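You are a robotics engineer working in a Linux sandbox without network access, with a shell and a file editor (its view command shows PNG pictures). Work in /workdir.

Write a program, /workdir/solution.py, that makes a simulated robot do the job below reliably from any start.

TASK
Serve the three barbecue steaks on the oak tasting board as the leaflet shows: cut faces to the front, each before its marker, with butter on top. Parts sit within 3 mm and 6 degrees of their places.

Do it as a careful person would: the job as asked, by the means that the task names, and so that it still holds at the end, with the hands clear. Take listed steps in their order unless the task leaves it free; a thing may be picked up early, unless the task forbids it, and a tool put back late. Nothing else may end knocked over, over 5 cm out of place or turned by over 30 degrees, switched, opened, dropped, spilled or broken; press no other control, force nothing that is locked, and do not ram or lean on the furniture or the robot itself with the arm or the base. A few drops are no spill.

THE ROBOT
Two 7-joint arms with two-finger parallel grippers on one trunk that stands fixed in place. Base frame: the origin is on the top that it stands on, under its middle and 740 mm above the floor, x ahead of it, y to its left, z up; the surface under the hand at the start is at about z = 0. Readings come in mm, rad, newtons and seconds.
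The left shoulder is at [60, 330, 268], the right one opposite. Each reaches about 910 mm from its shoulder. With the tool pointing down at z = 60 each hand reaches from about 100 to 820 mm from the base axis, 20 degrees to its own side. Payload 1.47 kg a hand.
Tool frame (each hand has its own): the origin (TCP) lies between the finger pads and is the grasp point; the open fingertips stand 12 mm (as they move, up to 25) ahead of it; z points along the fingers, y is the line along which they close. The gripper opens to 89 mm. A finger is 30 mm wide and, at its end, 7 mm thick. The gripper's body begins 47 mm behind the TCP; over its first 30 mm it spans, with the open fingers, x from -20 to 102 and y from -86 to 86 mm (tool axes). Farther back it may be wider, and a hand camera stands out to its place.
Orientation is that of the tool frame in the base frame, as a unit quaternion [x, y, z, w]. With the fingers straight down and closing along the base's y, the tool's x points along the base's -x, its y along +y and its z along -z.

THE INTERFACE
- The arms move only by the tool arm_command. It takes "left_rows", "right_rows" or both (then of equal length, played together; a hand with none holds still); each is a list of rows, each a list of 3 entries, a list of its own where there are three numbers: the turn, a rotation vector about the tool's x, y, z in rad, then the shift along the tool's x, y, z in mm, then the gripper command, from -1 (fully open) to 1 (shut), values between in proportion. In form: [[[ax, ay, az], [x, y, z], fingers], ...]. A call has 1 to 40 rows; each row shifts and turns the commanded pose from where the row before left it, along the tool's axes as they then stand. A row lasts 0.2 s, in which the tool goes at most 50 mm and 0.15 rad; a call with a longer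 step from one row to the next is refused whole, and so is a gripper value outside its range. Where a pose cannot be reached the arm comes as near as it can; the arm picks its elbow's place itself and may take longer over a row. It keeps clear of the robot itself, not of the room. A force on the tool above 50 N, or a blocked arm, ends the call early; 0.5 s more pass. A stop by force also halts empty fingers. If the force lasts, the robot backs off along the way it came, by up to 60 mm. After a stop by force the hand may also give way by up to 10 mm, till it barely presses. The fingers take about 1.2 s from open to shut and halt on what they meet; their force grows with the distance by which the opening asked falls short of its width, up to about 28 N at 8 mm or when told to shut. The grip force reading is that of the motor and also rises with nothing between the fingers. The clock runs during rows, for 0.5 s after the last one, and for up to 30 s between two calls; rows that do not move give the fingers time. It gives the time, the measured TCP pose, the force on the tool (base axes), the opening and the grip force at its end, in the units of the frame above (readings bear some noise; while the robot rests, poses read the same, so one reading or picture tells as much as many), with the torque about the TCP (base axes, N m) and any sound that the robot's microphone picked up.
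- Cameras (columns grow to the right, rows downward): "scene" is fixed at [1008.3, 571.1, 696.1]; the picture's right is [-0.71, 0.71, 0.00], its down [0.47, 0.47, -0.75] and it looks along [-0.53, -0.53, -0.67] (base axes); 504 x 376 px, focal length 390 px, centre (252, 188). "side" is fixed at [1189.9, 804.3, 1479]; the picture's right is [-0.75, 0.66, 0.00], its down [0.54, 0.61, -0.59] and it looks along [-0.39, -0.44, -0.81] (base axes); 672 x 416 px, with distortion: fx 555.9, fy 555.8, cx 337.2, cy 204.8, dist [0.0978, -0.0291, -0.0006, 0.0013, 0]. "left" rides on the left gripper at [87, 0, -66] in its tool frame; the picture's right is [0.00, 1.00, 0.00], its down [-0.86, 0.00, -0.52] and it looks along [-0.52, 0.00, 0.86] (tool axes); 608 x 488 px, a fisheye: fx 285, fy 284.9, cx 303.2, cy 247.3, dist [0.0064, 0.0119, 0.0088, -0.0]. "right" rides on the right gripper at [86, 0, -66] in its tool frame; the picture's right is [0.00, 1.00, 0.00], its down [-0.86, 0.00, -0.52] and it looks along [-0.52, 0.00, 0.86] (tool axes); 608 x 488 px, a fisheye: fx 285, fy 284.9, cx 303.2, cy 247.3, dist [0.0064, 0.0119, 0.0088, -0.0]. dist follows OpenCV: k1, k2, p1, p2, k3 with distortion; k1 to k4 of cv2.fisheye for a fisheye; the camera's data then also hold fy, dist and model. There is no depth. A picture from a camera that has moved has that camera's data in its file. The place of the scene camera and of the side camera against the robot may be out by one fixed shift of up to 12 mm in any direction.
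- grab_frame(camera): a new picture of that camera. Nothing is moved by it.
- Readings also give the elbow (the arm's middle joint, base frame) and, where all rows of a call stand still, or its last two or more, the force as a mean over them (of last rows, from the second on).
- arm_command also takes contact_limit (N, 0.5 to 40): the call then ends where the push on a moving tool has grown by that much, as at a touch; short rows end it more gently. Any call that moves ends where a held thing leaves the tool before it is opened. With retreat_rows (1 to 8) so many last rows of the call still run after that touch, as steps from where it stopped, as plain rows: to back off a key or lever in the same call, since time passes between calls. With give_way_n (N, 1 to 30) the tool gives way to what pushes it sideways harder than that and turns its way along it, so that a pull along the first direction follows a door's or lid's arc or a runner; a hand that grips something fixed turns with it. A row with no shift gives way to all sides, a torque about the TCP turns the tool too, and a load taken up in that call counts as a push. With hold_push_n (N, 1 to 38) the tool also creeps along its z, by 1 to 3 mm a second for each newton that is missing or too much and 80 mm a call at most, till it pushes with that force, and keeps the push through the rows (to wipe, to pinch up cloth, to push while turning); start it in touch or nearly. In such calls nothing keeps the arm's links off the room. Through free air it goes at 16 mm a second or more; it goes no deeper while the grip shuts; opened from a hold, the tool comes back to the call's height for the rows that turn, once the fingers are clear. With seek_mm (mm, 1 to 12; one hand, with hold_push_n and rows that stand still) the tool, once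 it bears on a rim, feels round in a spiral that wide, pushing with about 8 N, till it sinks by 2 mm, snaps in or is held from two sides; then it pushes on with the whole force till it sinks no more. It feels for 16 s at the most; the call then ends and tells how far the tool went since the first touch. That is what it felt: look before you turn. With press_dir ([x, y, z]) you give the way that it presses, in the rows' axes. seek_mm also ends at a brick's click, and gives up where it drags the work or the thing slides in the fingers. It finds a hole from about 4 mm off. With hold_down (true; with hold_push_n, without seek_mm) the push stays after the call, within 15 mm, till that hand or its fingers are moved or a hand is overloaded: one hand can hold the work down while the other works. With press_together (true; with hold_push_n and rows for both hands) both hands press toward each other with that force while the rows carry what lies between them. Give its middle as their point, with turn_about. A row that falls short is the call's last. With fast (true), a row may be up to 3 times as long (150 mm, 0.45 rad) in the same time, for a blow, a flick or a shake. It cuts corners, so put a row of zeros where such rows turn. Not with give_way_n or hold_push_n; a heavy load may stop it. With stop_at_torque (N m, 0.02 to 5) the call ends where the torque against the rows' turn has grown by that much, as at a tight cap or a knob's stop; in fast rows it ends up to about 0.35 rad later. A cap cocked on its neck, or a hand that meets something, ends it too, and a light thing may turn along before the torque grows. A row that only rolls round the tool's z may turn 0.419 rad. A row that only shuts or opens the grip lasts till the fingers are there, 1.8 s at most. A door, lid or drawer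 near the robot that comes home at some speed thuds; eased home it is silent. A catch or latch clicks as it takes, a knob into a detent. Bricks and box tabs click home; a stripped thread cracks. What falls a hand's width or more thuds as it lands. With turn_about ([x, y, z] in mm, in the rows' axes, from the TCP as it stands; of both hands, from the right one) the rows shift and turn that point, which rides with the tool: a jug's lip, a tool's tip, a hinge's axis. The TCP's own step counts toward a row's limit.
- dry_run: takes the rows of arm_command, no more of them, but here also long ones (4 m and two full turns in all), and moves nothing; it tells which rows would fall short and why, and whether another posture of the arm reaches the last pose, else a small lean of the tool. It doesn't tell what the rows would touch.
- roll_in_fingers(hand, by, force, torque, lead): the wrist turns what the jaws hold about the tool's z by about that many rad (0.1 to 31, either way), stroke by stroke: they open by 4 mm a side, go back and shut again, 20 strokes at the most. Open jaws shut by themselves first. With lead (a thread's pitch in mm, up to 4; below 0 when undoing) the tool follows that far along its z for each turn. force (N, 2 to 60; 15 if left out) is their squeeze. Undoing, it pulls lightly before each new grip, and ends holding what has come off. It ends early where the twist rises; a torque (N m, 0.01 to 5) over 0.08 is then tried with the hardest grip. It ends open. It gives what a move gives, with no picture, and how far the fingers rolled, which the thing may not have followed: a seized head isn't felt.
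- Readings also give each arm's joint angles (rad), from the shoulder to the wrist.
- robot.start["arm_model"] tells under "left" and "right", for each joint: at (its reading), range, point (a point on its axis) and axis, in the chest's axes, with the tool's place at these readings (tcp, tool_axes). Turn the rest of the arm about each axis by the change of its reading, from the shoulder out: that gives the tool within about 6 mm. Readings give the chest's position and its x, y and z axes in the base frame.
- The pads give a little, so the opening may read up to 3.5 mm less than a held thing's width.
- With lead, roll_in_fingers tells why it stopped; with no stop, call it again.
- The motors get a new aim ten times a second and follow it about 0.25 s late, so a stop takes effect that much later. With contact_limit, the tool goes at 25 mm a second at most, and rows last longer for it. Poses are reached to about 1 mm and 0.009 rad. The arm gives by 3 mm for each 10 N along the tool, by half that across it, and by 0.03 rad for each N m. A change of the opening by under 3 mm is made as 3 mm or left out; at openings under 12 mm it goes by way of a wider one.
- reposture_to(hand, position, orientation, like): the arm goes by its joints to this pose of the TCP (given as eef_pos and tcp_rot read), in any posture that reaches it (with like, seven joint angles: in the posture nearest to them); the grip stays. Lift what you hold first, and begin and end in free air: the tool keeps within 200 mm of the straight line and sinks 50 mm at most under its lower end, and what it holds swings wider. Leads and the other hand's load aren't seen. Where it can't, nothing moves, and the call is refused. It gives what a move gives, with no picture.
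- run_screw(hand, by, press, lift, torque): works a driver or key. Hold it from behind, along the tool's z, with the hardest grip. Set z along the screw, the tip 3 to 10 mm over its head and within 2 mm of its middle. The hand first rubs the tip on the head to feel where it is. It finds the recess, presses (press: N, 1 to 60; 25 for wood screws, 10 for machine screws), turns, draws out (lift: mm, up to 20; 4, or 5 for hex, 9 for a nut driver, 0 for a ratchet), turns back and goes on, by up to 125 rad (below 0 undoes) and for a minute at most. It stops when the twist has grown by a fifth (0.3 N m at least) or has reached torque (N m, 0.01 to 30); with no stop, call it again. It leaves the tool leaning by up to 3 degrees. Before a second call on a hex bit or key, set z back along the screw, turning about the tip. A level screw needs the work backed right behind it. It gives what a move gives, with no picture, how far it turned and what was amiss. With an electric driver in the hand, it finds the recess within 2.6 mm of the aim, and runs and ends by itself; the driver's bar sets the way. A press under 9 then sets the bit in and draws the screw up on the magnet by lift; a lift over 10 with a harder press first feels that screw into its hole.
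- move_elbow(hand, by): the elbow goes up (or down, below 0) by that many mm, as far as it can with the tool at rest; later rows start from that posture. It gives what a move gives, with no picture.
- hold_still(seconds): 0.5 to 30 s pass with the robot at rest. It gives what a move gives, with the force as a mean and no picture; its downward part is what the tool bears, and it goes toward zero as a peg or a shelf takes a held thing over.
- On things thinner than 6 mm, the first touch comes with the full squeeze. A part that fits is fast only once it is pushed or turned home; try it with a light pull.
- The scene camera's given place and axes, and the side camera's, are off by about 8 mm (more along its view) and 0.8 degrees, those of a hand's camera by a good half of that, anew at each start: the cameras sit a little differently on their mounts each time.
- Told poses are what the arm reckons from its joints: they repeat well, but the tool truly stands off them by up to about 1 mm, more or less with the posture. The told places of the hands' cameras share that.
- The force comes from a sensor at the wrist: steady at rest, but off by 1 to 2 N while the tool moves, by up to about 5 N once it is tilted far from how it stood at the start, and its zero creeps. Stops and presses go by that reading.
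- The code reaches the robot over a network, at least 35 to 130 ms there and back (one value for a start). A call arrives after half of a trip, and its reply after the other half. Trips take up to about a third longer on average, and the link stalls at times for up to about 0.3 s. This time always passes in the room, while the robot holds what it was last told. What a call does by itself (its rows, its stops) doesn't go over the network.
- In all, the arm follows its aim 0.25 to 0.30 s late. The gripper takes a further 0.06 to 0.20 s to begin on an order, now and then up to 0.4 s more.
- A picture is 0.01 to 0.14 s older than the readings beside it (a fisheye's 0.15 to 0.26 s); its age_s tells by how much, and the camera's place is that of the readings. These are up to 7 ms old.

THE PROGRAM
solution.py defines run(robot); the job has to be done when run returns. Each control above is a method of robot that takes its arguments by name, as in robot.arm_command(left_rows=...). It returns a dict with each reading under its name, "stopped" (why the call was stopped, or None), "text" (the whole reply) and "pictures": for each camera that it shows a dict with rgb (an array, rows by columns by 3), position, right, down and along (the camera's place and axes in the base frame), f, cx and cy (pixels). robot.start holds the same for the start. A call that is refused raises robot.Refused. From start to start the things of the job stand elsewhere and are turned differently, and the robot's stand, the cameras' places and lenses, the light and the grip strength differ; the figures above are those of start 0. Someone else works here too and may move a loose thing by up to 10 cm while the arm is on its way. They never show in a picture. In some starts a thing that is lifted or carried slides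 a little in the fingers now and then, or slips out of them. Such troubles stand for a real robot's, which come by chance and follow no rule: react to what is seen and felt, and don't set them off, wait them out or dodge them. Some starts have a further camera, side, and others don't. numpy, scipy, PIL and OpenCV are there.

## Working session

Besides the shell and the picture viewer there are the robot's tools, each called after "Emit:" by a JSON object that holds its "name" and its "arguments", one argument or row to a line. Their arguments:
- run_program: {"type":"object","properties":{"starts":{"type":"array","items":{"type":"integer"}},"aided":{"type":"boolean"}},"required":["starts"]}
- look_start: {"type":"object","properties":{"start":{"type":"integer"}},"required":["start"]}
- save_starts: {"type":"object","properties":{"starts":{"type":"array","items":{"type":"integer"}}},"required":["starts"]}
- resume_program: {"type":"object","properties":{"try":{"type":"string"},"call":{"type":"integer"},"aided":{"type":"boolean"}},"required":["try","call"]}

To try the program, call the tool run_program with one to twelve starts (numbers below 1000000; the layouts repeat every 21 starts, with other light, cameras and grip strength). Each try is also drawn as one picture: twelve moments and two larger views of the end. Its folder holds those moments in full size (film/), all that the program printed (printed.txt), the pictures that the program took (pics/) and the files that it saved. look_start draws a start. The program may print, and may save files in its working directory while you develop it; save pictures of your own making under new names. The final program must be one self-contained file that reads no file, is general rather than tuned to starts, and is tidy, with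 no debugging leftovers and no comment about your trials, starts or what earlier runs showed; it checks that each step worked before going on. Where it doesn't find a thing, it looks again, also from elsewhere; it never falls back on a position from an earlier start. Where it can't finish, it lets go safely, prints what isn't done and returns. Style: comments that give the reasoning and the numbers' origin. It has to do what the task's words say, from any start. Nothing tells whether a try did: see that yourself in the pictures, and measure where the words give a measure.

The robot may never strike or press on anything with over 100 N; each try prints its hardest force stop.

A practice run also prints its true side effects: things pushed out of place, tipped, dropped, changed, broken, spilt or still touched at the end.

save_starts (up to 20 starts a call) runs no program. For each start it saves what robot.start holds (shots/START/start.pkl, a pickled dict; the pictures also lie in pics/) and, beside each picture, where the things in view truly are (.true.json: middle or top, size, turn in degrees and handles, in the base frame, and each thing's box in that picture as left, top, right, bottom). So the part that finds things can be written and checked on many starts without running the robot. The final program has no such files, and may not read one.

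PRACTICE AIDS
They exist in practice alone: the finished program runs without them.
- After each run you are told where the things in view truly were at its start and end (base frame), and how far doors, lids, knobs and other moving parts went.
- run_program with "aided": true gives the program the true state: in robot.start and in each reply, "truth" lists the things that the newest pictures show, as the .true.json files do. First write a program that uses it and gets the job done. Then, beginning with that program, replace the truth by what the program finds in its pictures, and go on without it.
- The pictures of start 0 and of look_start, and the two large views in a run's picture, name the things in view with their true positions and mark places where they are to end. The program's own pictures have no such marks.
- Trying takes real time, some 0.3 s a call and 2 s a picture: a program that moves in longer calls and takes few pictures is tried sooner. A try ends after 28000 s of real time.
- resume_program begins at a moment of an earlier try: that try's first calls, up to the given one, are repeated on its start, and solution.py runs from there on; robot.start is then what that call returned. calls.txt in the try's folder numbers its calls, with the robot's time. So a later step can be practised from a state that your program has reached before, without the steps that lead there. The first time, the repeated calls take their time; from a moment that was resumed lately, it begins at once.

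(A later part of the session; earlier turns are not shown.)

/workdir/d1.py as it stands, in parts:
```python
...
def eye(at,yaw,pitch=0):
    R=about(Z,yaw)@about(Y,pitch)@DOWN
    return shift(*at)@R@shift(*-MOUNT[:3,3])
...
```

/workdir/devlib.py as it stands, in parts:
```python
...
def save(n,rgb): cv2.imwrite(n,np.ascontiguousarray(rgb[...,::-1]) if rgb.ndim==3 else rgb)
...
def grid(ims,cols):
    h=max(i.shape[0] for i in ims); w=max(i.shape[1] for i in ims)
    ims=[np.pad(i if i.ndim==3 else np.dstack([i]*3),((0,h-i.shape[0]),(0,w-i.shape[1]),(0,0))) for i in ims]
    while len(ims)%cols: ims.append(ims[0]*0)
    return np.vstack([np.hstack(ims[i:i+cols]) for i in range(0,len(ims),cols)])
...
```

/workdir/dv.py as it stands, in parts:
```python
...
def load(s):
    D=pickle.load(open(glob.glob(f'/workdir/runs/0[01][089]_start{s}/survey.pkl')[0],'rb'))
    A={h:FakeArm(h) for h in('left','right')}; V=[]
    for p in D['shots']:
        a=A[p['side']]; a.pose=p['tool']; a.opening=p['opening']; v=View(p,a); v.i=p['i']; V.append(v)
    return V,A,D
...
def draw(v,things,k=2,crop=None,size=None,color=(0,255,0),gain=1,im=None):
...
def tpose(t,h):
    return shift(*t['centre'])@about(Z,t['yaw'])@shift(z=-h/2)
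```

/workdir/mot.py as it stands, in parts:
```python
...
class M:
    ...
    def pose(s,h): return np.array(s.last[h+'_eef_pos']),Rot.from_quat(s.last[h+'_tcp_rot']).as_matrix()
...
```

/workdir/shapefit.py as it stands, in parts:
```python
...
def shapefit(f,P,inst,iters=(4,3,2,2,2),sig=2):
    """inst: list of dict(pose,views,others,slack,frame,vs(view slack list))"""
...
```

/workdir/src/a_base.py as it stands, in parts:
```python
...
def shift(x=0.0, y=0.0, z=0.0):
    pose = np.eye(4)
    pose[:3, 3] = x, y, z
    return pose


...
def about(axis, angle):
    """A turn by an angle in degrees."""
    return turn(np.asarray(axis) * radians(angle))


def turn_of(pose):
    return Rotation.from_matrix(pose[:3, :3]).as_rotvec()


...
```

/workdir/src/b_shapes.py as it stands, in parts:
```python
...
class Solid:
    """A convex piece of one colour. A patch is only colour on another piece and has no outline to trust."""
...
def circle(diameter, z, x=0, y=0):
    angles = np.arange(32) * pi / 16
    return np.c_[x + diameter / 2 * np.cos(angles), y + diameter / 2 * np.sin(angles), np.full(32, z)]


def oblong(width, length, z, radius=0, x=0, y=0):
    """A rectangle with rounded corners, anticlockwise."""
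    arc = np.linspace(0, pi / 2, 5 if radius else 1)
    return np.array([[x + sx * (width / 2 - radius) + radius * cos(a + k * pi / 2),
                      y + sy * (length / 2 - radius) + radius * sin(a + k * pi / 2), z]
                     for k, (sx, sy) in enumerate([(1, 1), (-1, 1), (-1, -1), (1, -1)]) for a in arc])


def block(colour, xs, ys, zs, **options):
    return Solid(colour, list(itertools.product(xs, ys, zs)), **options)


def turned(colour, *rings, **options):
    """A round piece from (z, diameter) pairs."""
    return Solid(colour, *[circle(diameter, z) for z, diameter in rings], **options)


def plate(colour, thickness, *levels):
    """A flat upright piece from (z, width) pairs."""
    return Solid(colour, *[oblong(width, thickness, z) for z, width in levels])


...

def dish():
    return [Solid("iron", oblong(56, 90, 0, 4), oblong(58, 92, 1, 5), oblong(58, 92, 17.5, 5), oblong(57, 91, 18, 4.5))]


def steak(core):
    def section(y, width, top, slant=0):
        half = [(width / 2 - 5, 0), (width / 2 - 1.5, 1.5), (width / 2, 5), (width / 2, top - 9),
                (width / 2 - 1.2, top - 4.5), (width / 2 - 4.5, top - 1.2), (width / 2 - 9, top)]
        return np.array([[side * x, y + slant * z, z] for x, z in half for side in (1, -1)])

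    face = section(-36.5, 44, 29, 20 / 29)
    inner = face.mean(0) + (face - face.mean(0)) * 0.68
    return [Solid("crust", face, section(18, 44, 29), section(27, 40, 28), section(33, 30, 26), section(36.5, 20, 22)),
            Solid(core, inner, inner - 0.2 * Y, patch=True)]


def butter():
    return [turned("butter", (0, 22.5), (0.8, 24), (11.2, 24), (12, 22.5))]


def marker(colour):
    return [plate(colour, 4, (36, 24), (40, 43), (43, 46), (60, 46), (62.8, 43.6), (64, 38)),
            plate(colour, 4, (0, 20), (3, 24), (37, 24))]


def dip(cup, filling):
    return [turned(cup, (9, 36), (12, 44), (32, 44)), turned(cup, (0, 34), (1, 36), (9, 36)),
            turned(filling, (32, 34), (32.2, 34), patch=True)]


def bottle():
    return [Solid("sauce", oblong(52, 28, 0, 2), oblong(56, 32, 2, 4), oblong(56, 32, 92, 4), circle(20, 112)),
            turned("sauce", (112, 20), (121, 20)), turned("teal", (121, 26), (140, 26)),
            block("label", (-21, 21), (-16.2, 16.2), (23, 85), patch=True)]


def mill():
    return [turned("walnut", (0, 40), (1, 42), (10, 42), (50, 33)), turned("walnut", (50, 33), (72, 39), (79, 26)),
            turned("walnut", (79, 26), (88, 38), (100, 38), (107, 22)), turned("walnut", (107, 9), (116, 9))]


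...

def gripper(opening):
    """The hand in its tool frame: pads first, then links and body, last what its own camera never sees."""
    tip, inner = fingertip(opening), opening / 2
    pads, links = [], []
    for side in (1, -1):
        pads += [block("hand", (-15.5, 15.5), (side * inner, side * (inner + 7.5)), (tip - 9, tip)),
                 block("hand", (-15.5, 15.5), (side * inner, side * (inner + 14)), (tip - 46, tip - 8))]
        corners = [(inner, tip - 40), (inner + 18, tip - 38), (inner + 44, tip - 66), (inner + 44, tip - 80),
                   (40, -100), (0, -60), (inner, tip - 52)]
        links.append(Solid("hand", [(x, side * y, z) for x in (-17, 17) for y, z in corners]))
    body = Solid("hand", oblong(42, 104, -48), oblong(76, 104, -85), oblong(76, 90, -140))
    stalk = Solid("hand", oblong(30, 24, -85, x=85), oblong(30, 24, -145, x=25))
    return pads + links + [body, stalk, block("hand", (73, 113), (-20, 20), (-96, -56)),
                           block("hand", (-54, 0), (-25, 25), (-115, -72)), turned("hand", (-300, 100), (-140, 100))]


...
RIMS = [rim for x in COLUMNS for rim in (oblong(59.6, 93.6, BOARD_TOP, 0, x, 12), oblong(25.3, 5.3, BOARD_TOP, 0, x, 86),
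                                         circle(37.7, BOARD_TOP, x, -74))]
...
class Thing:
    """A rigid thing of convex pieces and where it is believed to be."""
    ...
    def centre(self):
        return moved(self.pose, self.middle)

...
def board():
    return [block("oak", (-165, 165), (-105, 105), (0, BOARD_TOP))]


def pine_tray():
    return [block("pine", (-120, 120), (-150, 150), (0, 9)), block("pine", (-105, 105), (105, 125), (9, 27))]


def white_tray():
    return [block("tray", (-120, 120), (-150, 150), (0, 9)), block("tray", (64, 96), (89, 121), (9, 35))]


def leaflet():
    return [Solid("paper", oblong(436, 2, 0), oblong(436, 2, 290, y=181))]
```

View /workdir/v/c2_shape2.png

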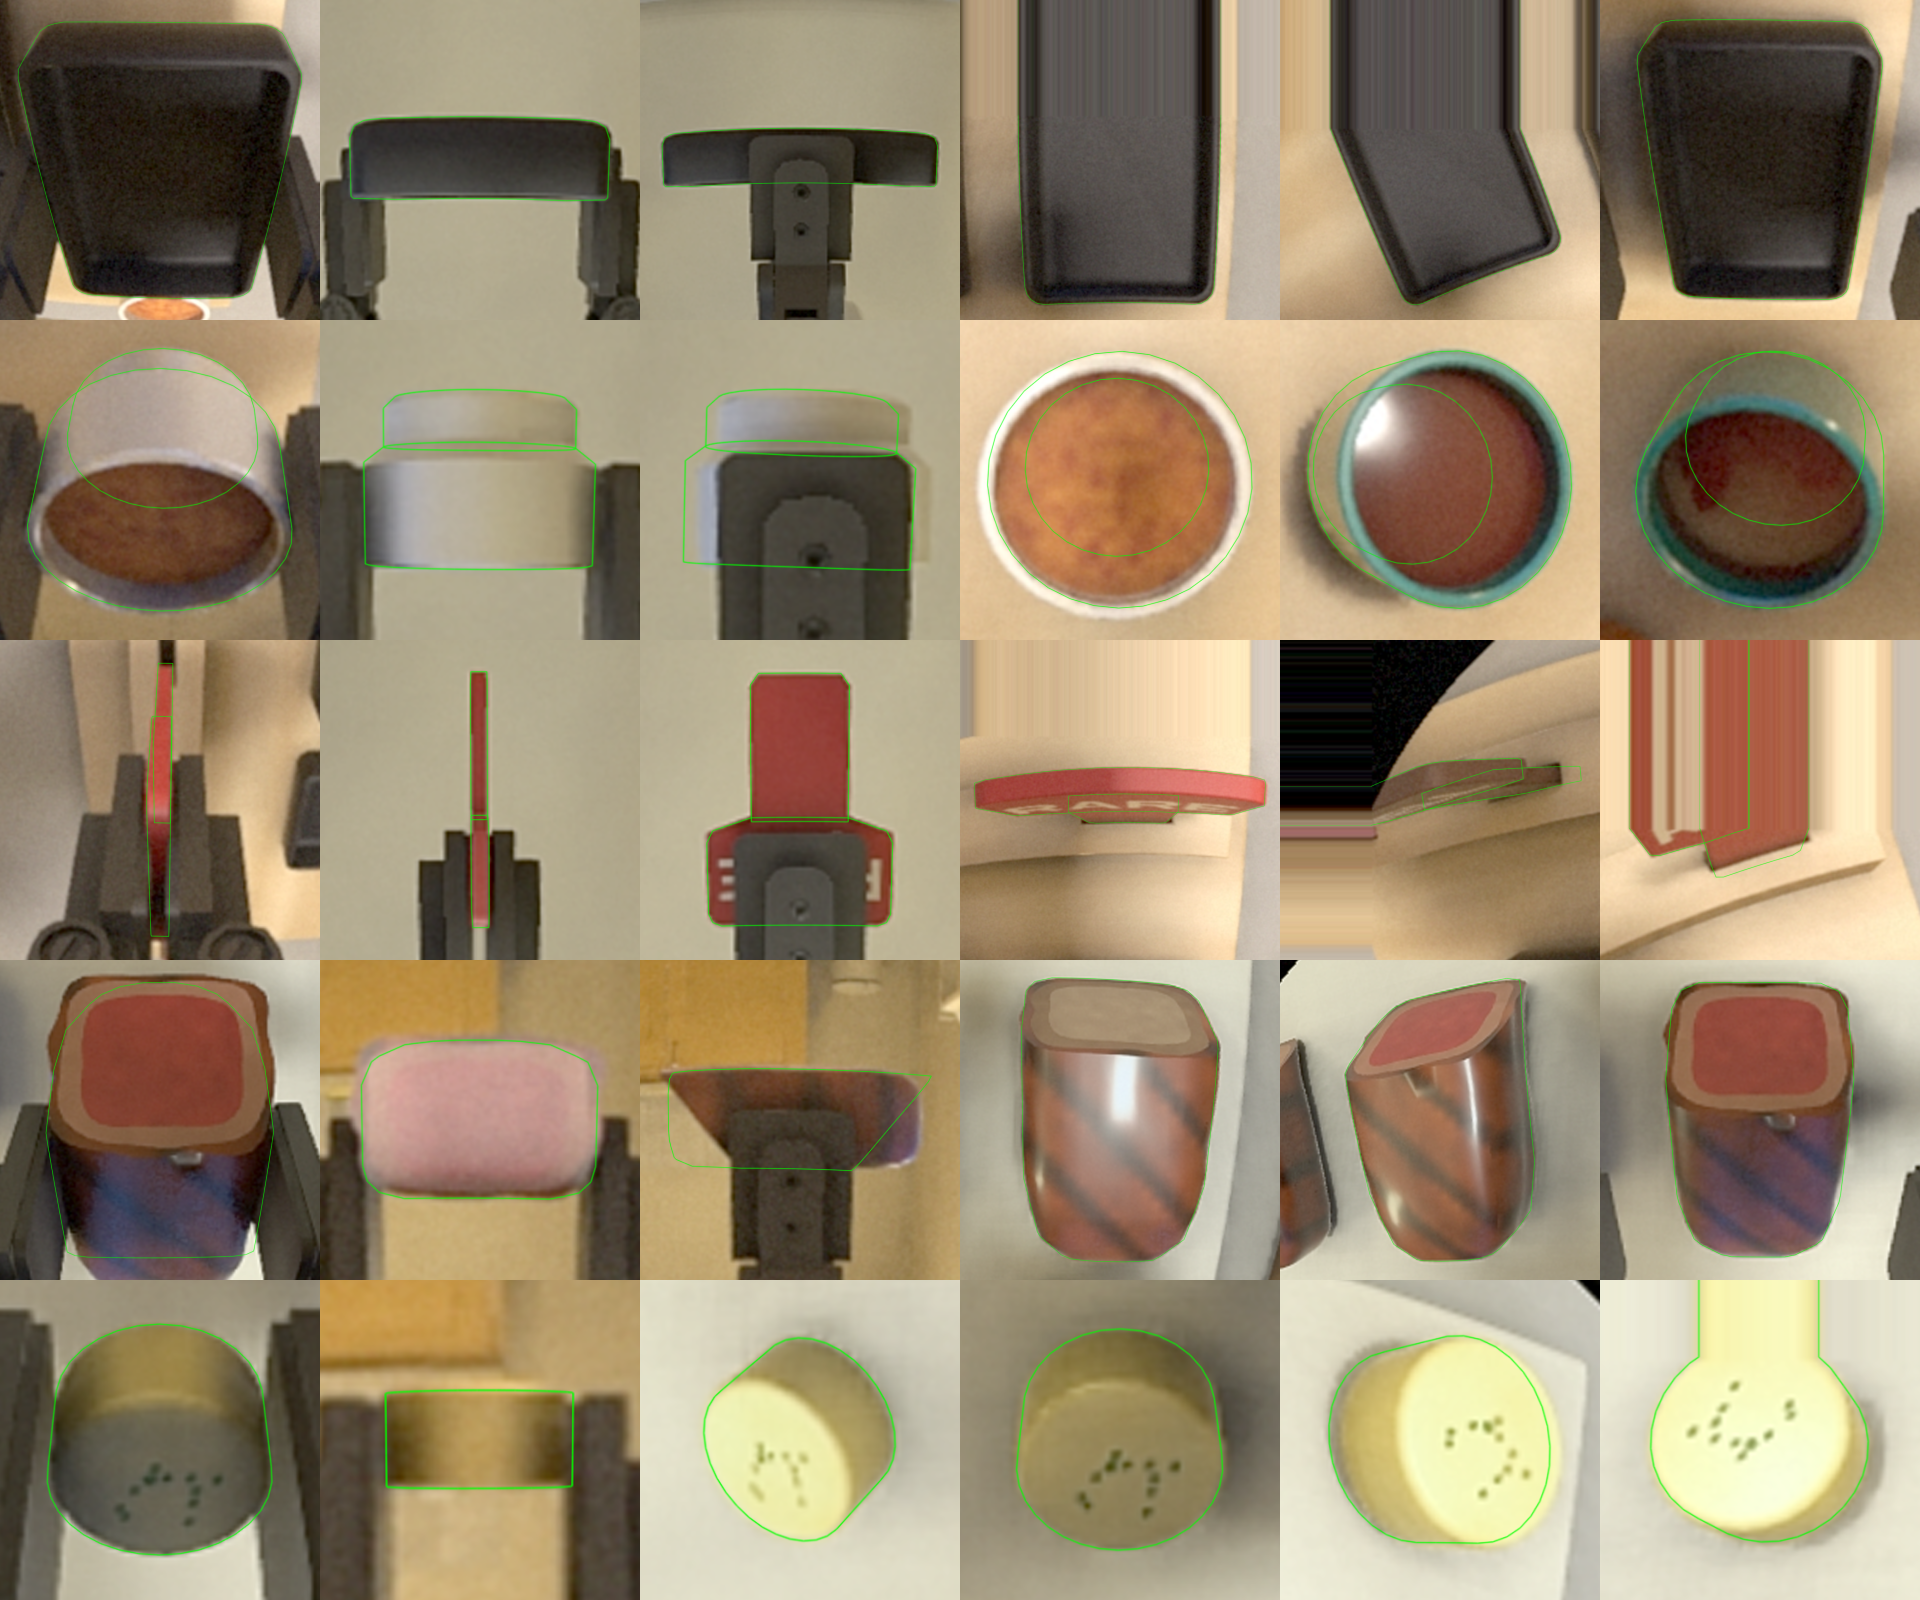

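View /workdir/v/c2_shape3.png

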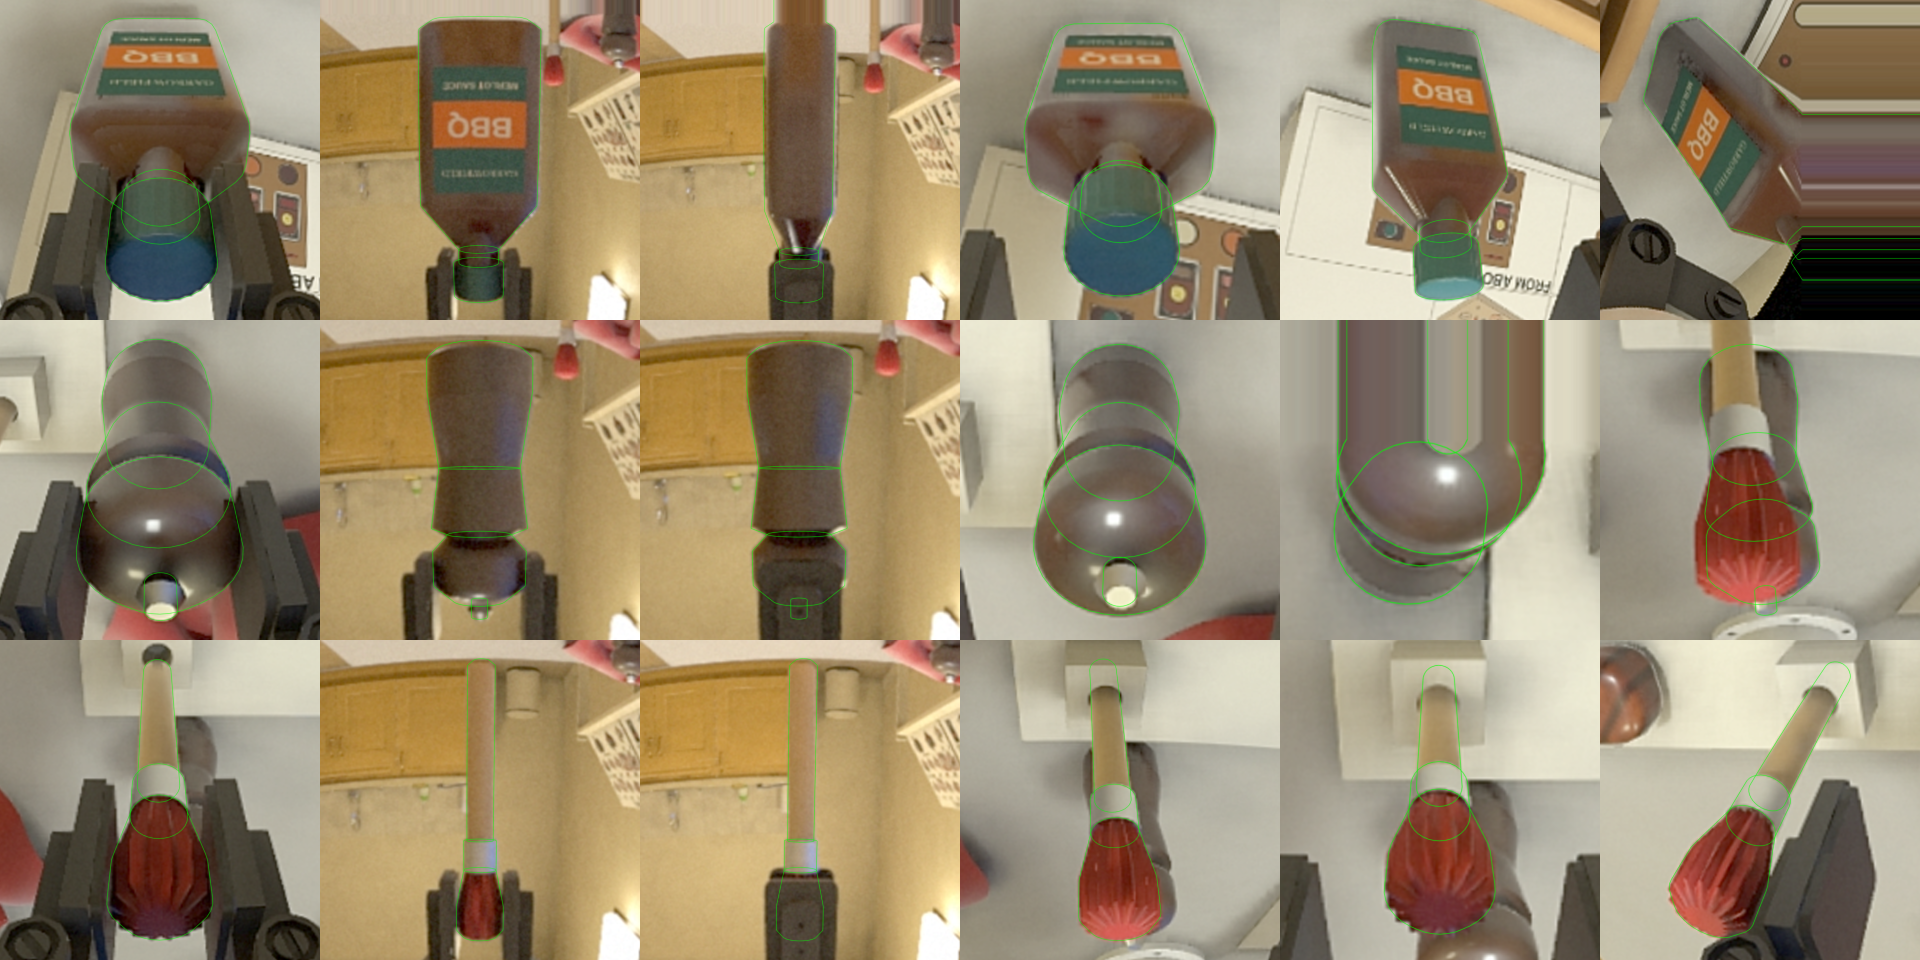

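```bash
cd /workdir && python3 - <<'EOF'
s=open('src/b_shapes.py').read()
a=s.index('def dish'); b=s.index('def gripper')
s=s[:a]+'''def dish():
    return [Solid("iron", oblong(52.4, 86.2, 0, 4.5), oblong(56.1, 89.9, 1.2, 5.8), oblong(57.7, 91.5, 3.9, 5.8),
                  oblong(57.7, 91.5, 17.4, 5.8), oblong(56.6, 90.4, 17.9, 5.3))]


def steak(core):
    def section(y, width, top, slant=0):
        side = width / 2
        half = [(side - 6, 0), (side - 1.8, 1.8), (side, 6), (side, top - 6), (side - 1.8, top - 1.8), (side - 6, top)]
        return np.array([[sign * x, y + slant * z, z] for x, z in half for sign in (1, -1)])

    face = section(-36.2, 43.6, 28.2, 0.73)
    inner = face.mean(0) + (face - face.mean(0)) * 0.72
    return [Solid("crust", face, section(15, 43.6, 28.2), section(28.8, 37.4, 27.4), section(34.4, 27, 25.7),
                  section(36.2, 19, 22.8)),
            Solid(core, inner, inner - 0.2 * Y, patch=True)]


def butter():
    return [turned("butter", (0, 23.7), (12, 23.7))]


def marker(colour):
    return [plate(colour, 3.9, (36.5, 23.6), (39.6, 42.5), (42.6, 45.6), (60.8, 45.6), (63, 43.6), (64, 39.2)),
            plate(colour, 3.9, (0, 19.8), (3, 23.6), (37, 23.6))]


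def dip(cup, filling):
    return [turned(cup, (9.5, 36), (12.5, 43.8), (32, 43.8)), turned(cup, (0, 32.5), (1.8, 36), (9.5, 36)),
            turned(filling, (32, 34), (32.2, 34), patch=True)]


def bottle():
    return [Solid("sauce", oblong(47, 23, 0, 6), oblong(53, 29, 1.4, 8), oblong(55.4, 31.3, 4.7, 9),
                  oblong(55.4, 31.3, 90.4, 9), circle(20, 113.5)),
            turned("sauce", (113.5, 20), (120.6, 20)), turned("teal", (120.6, 25.6), (138, 25.6)),
            block("label", (-21, 21), (-15.8, 15.8), (22, 82), patch=True),
            block("orange", (-21, 21), (-15.9, 15.9), (40, 62), patch=True)]


def mill():
    return [turned("walnut", (0, 37), (2.5, 41.8), (16.5, 41.8), (49, 32.9)),
            turned("walnut", (49, 32.9), (74, 39.8), (77, 26)),
            turned("walnut", (77, 26), (84, 38.4), (98.4, 38.4), (105.6, 23)), turned("walnut", (105.6, 7), (113.3, 7))]


def brush():
    return [turned("red", (97, 14.7), (114, 22), (125.5, 22.3), (129, 16.8)), turned("white", (83, 14.7), (97, 14.7)),
            turned("pine", (0, 8.5), (1.8, 11.8), (83, 11.8))]


'''+s[b:]
open('src/b_shapes.py','w').write(s)
EOF
cat >> dv.py <<'EOF'
MK={'cast iron dish':(dish,18),'rare steak':(lambda:steak('rare'),29),'medium steak':(lambda:steak('medium'),29),'well done steak':(lambda:steak('well'),29),'herb butter round':(butter,13),
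'rare marker':(lambda:marker('red'),64),'medium marker':(lambda:marker('pink'),64),'well done marker':(lambda:marker('brown'),64),'barbecue sauce dip':(lambda:dip('teal','barbecue'),32),'chili flakes dip':(lambda:dip('white','chili'),32),'horseradish dip':(lambda:dip('orange','cream'),32)}
def loadcal(s):
    V,A,D=load(s); m=pickle.load(open('/workdir/v/mounts.pkl','rb'))[s]
    for h in A: A[h].mount=m[h]
    return V,A,D,Thing('board',board(),m['leftB'],RIMS)
EOF
cat > t4.py <<'EOF'
exec(open('/workdir/dv.py').read())
ims=[];out={}
for s in range(21):
    V,A,D,B=loadcal(s); T=[B]; tr={t['name']:t for t in D['truth']}
    m=tr['well done marker']; pt=Thing('pine',pine_tray(),shift(*m['centre'][:2])@about(Z,m['yaw'])@shift(0,-115))
    dx,dy={5:(0,-100),14:(-50,50),16:(0,-50)}.get(s,(0,0)); wt=Thing('white',white_tray(),shift(530+dx,320+dy)@about(Z,90))
    lf=Thing('leaflet',leaflet(),shift(240+dx,20+dy)@about(Z,90))
    parts=[Thing(t['name'],MK[t['name']][0](),tpose(t,MK[t['name']][1])) for t in D['truth'] if t['name'] in MK and t['tilt']==0]
    sh=[fit(t,V,T+parts,(15,15,.3,.1,.1,3),(20,14,9,6,3,2)) for t in(pt,wt)]
    T+=[pt,wt]; E=[]
    for t in parts:
        p0=t.pose; q=fit(t,[v for v in V if norm(v.eye[:2,3]-t.centre[:2])<260],T+parts,(1,1,.5,.3,.3,1),(2,2)); E.append(q)
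    print(s,np.round(sh,2),pt.pose[:2,3],wt.pose[:2,3],round(degrees(turn_of(wt.pose)[2]),1),np.round(E,1))
    out[s]={'things':[(t.name,t.pose) for t in T+parts]}
    if s in(0,2,5,14):
        for i in(1,2,9): ims.append(draw(V[i],T+parts+[lf],1))
pickle.dump(out,open('v/poses.pkl','wb'))
save('v/c2_t4.png',grid(ims,3))
EOF
time python3 t4.py
```

```text
0 [0.48 0.52] [ 530.91 -323.53] [531.07 322.45] 90.3 [0.7 0.8 0.8 0.5 0.9 0.8 0.6 0.8 0.5 0.8 0.7 0.9 0.6]
1 [0.5  0.56] [ 533.13 -330.  ] [530.87 323.54] 90.0 [0.8 0.8 0.9 0.5 0.8 0.8 0.8 0.7 0.6 0.8 0.8 0.8 0.8 0.7]
2 [0.53 0.49] [ 533.45 -325.82] [535.95 322.69] 93.5 [0.7 0.8 0.8 0.6 0.5 0.8 0.7 0.9 0.7 0.6 0.8 0.7 0.7]
3 [0.51 0.5 ] [ 530.47 -323.13] [541.45 323.  ] 92.1 [0.9 0.8 0.8 0.9 0.5 0.9 0.9 0.8 0.7 0.5 0.9 0.8 0.8 0.9 0.7]
4 [0.56 0.52] [ 530.79 -323.03] [531.13 322.57] 90.3 [0.8 0.8 0.9 0.7 0.4 0.8 0.9 0.8 0.8 0.6 0.8 0.8 0.8 0.9 0.6]
5 [0.52 0.53] [ 539.06 -421.94] [530.66 224.11] 90.1 [0.8 0.8 0.6 0.4 0.7 0.8 0.7 0.7 0.5 0.7 0.6 0.7 0.6]
6 [0.56 0.52] [ 530.72 -323.08] [530.08 322.82] 90.4 [0.7 0.7 0.6 0.9 0.8 0.7 0.7 0.5 0.8 0.7 0.6 0.9 0.6]
7 [0.49 0.47] [ 531.46 -331.61] [555.62 312.38] 90.0 [0.6 0.8 0.7 0.5 0.4 0.6 0.8 0.7 0.5 0.6 0.6 0.6 0.8 0.6]
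8 [0.49 0.49] [ 529.86 -324.58] [530.34 321.54] 90.1 [0.8 0.6 0.3 0.7 0.9 0.5 0.5 0.6 0.7 0.7 0.7 0.5]
9 [0.58 0.48] [ 530.8 -324.2] [530.62 321.32] 89.7 [0.8 0.7 0.9 0.5 0.9 0.9 0.8 0.9 0.5 0.9 0.7 0.7 0.9]
10 [0.53 0.58] [ 530.95 -322.46] [530.05 323.66] 90.2 [0.9 0.8 0.7 0.9 0.5 0.8 0.8 0.8 0.8 0.4 0.9 0.8 0.8 0.9 0.7]
11 [0.53 0.52] [ 547.84 -327.31] [530.51 321.84] 90.3 [0.9 0.7 0.8 0.5 0.9 0.8 0.6 0.7 0.6 0.9 0.7 0.8 0.8 0.6]
12 [0.54 0.53] [ 530.04 -322.56] [530.84 323.38] 90.4 [0.8 0.9 0.7 0.5 0.8 0.9 0.8 0.7 0.5 0.8 0.8 0.8 0.7]
13 [0.54 0.5 ] [ 529.9 -322.7] [529.88 322.1 ] 90.0 [0.8 0.8 0.8 0.9 0.5 0.9 0.9 0.8 0.8 0.6 0.9 0.8 0.7 0.9 0.7]
14 [0.5  0.58] [ 480.16 -273.16] [480.23 370.88] 90.1 [0.8 0.8 0.7 0.8 0.5 0.8 0.8 0.8 0.8 0.6 0.8 0.7 0.8 0.9 0.6]
15 [0.51 0.43] [ 530.8  -323.41] [516.31 333.48] 95.7 [0.9 0.7 0.9 0.6 0.9 0.8 0.8 0.8 0.6 0.9 0.7 0.8 0.9 0.7]
16 [0.57 0.56] [ 530.3  -373.63] [543.25 263.77] 88.6 [0.9 0.8 0.8 0.8 0.6 0.9 0.8 0.7 0.7 0.6 0.8 0.7 0.9 0.9]
17 [0.54 0.49] [ 530.23 -322.45] [530.1  322.95] 90.1 [0.8 0.8 0.7 0.8 0.5 0.7 0.9 0.7 0.7 0.5 0.8 0.7 0.8 0.8 0.6]
18 [0.52 0.5 ] [ 530.93 -323.88] [529.79 322.32] 90.2 [0.8 0.6 0.7 0.6 0.9 0.9 0.8 0.6 0.8 0.6 0.7 0.9 0.7]
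19 [0.52 0.49] [ 534.57 -324.97] [529.91 322.91] 90.2 [0.8 0.8 0.6 0.5 0.8 0.8 0.7 0.7 0.5 0.8 0.6 0.8 0.8 0.5]
20 [0.55 0.49] [ 530.64 -321.84] [530.23 322.81] 90.0 [0.8 0.8 0.8 0.5 0.8 0.8 0.8 0.7 0.5 0.8 0.8 0.9 0.7]
real	0m16.144s
user	0m15.658s
sys	0m0.264s
```

View /workdir/v/c2_t4.png

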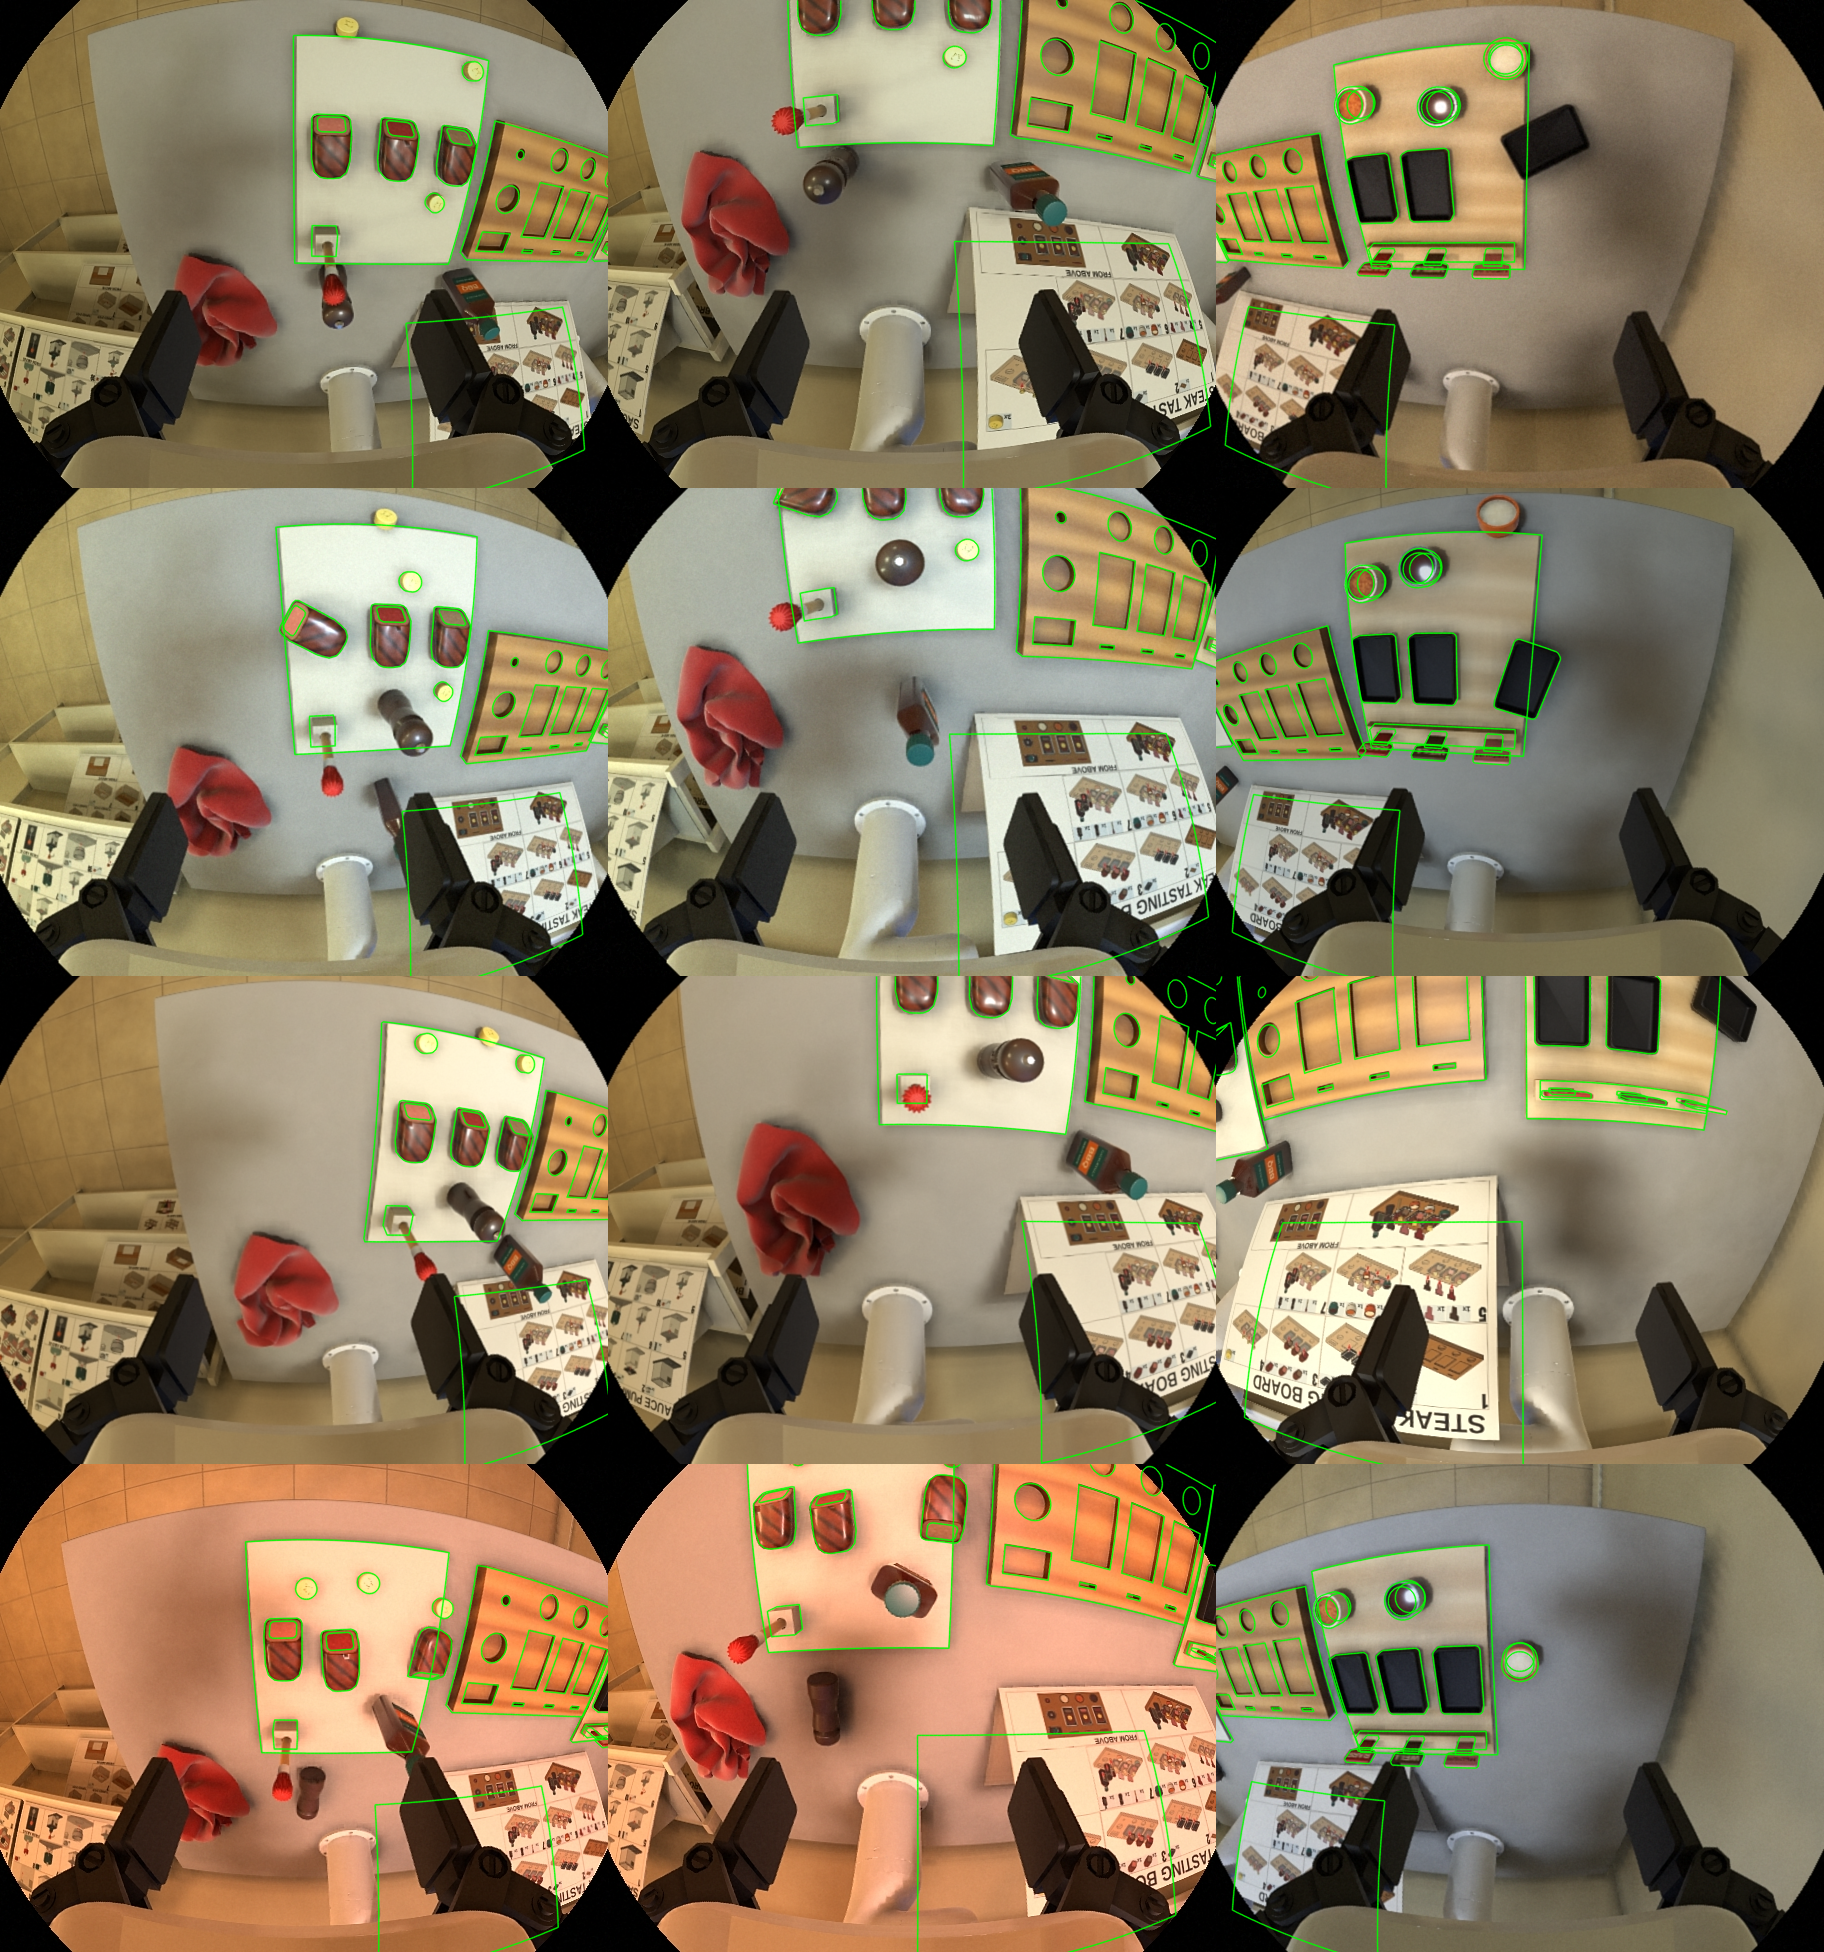

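```bash
cd /workdir && cat > t5.py <<'EOF'
exec(open('/workdir/shapefit.py').read())
PO=pickle.load(open('v/poses.pkl','rb')); ims=[]
def inst(s,name,ids):
    U,A,D,B=loadcal(s); P=dict(PO[s]['things']); others=[B]+[Thing(n,MK[n][0](),p) for n,p in PO[s]['things'] if n in MK]
    T=P[name] if name in P else shift(262,12)@about(Z,90)
    return dict(pose=T,views=[U[i] for i in ids],others=[others]*len(ids),slack=(5,5,.2,.1,.1,2) if name in P else (30,30,.2,.1,.1,5),vs=[.3]*len(ids))
I=inst(0,'pine',[8,9,10,11]); I['views']+= [V[i] for i in(10,11,12,13,14)]+[W[9],W[0]]; I['others']*=3; I['vs']=[.3]*11
f=lambda w,l,h,a,y,t,H:[block("pine",(-w/2,w/2),(-l/2,l/2),(0,h)),block("pine2",(-a,a),(y-t,y+t),(h,H))]
o=shapefit(f,dict(w=232,l=300,h=9,a=105,y=115,t=10,H=27),[I],(8,6,4,3,2),5); ims+=[draw(v,[t],1) for v,t in (o[5],o[6],o[9])]
I=inst(0,'white',[0,1,2,3]); I['views']+= [V[i] for i in(27,28,29,30)]+[W[28],W[29],W[25]]; I['others']*=3; I['vs']=[.3]*11
f=lambda w,l,h,x,y,t,H:[block("tray",(-w/2,w/2),(-l/2,l/2),(0,h)),block("tray2",(x-t,x+t),(y-t,y+t),(h,H))]
o=shapefit(f,dict(w=232,l=300,h=9,x=80,y=105,t=16,H=35),[I],(8,6,4,3,2),5); ims+=[draw(v,[t],1) for v,t in (o[1],o[5],o[8])]
f=lambda w,h,y:[Solid("paper", oblong(w, 2, 0), oblong(w, 2, h, y=y))]
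II=[inst(s,'leaflet',[1,2,3,5,6,9,10,13,14]) for s in (0,2,5,14,10)]
o=shapefit(f,dict(w=436,h=290,y=181),II,(30,20,14,8,6,4,3,2),15); ims+=[draw(v,[t],1) for v,t in (o[1],o[4],o[6])]
save('v/c2_t5.png',grid(ims,3))
EOF
time python3 t5.py
```

```text
{'w': '237.88±0.1', 'l': '297.78±0.2', 'h': '7.57±0.2', 'a': '105.24±0.1', 'y': '112.03±0.1', 't': '8.23±0.0', 'H': '29.99±0.2'}
 mad [0.68 0.21 0.23 0.33 0.18 0.34 0.28 0.36 0.45 0.29 0.34]
 x [[3.4, 1.6, 0.2, -0.1, 0.6, 0.3]]
{'w': '238.54±0.1', 'l': '298.62±0.2', 'h': '8.20±0.2', 'x': '79.59±0.1', 'y': '105.21±0.1', 't': '15.74±0.0', 'H': '34.83±0.3'}
 mad [0.49 0.34 0.26 0.28 0.23 0.25 0.22 0.23 0.21 0.14 0.24]
 x [[-1.9, 0.1, 0.2, -0.0, -0.8, -0.2]]
{'w': '419.24±0.1', 'h': '283.32±0.1', 'y': '146.84±0.4'}
 mad [0.53 0.78 0.23 0.4  0.57 0.36 0.38 0.28 0.43 0.63 0.33 0.26 0.1  0.36 0.09 0.53 0.12 0.27 1.1  0.82 0.75 0.92 1.08 1.06 0.99 0.56 1.01 0.57 0.22 0.45 0.41 0.53 0.52 0.89 0.05 0.22 0.32 0.35 0.1
 0.13 0.46 0.27 0.57 0.1  0.29]
 x [[3.0, -12.3, 0.7, 0.1, 0.1, -4.6], [-14.7, -11.4, 0.5, -0.1, 0.1, 0.3], [16.6, -23.6, 0.1, 0.1, -0.0, 1.5], [-43.7, -17.5, 0.7, 0.0, -0.1, 2.7], [10.7, -17.1, 0.6, -0.1, 0.2, -2.9]]
real	0m45.069s
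user	0m59.569s
sys	0m0.673s
```

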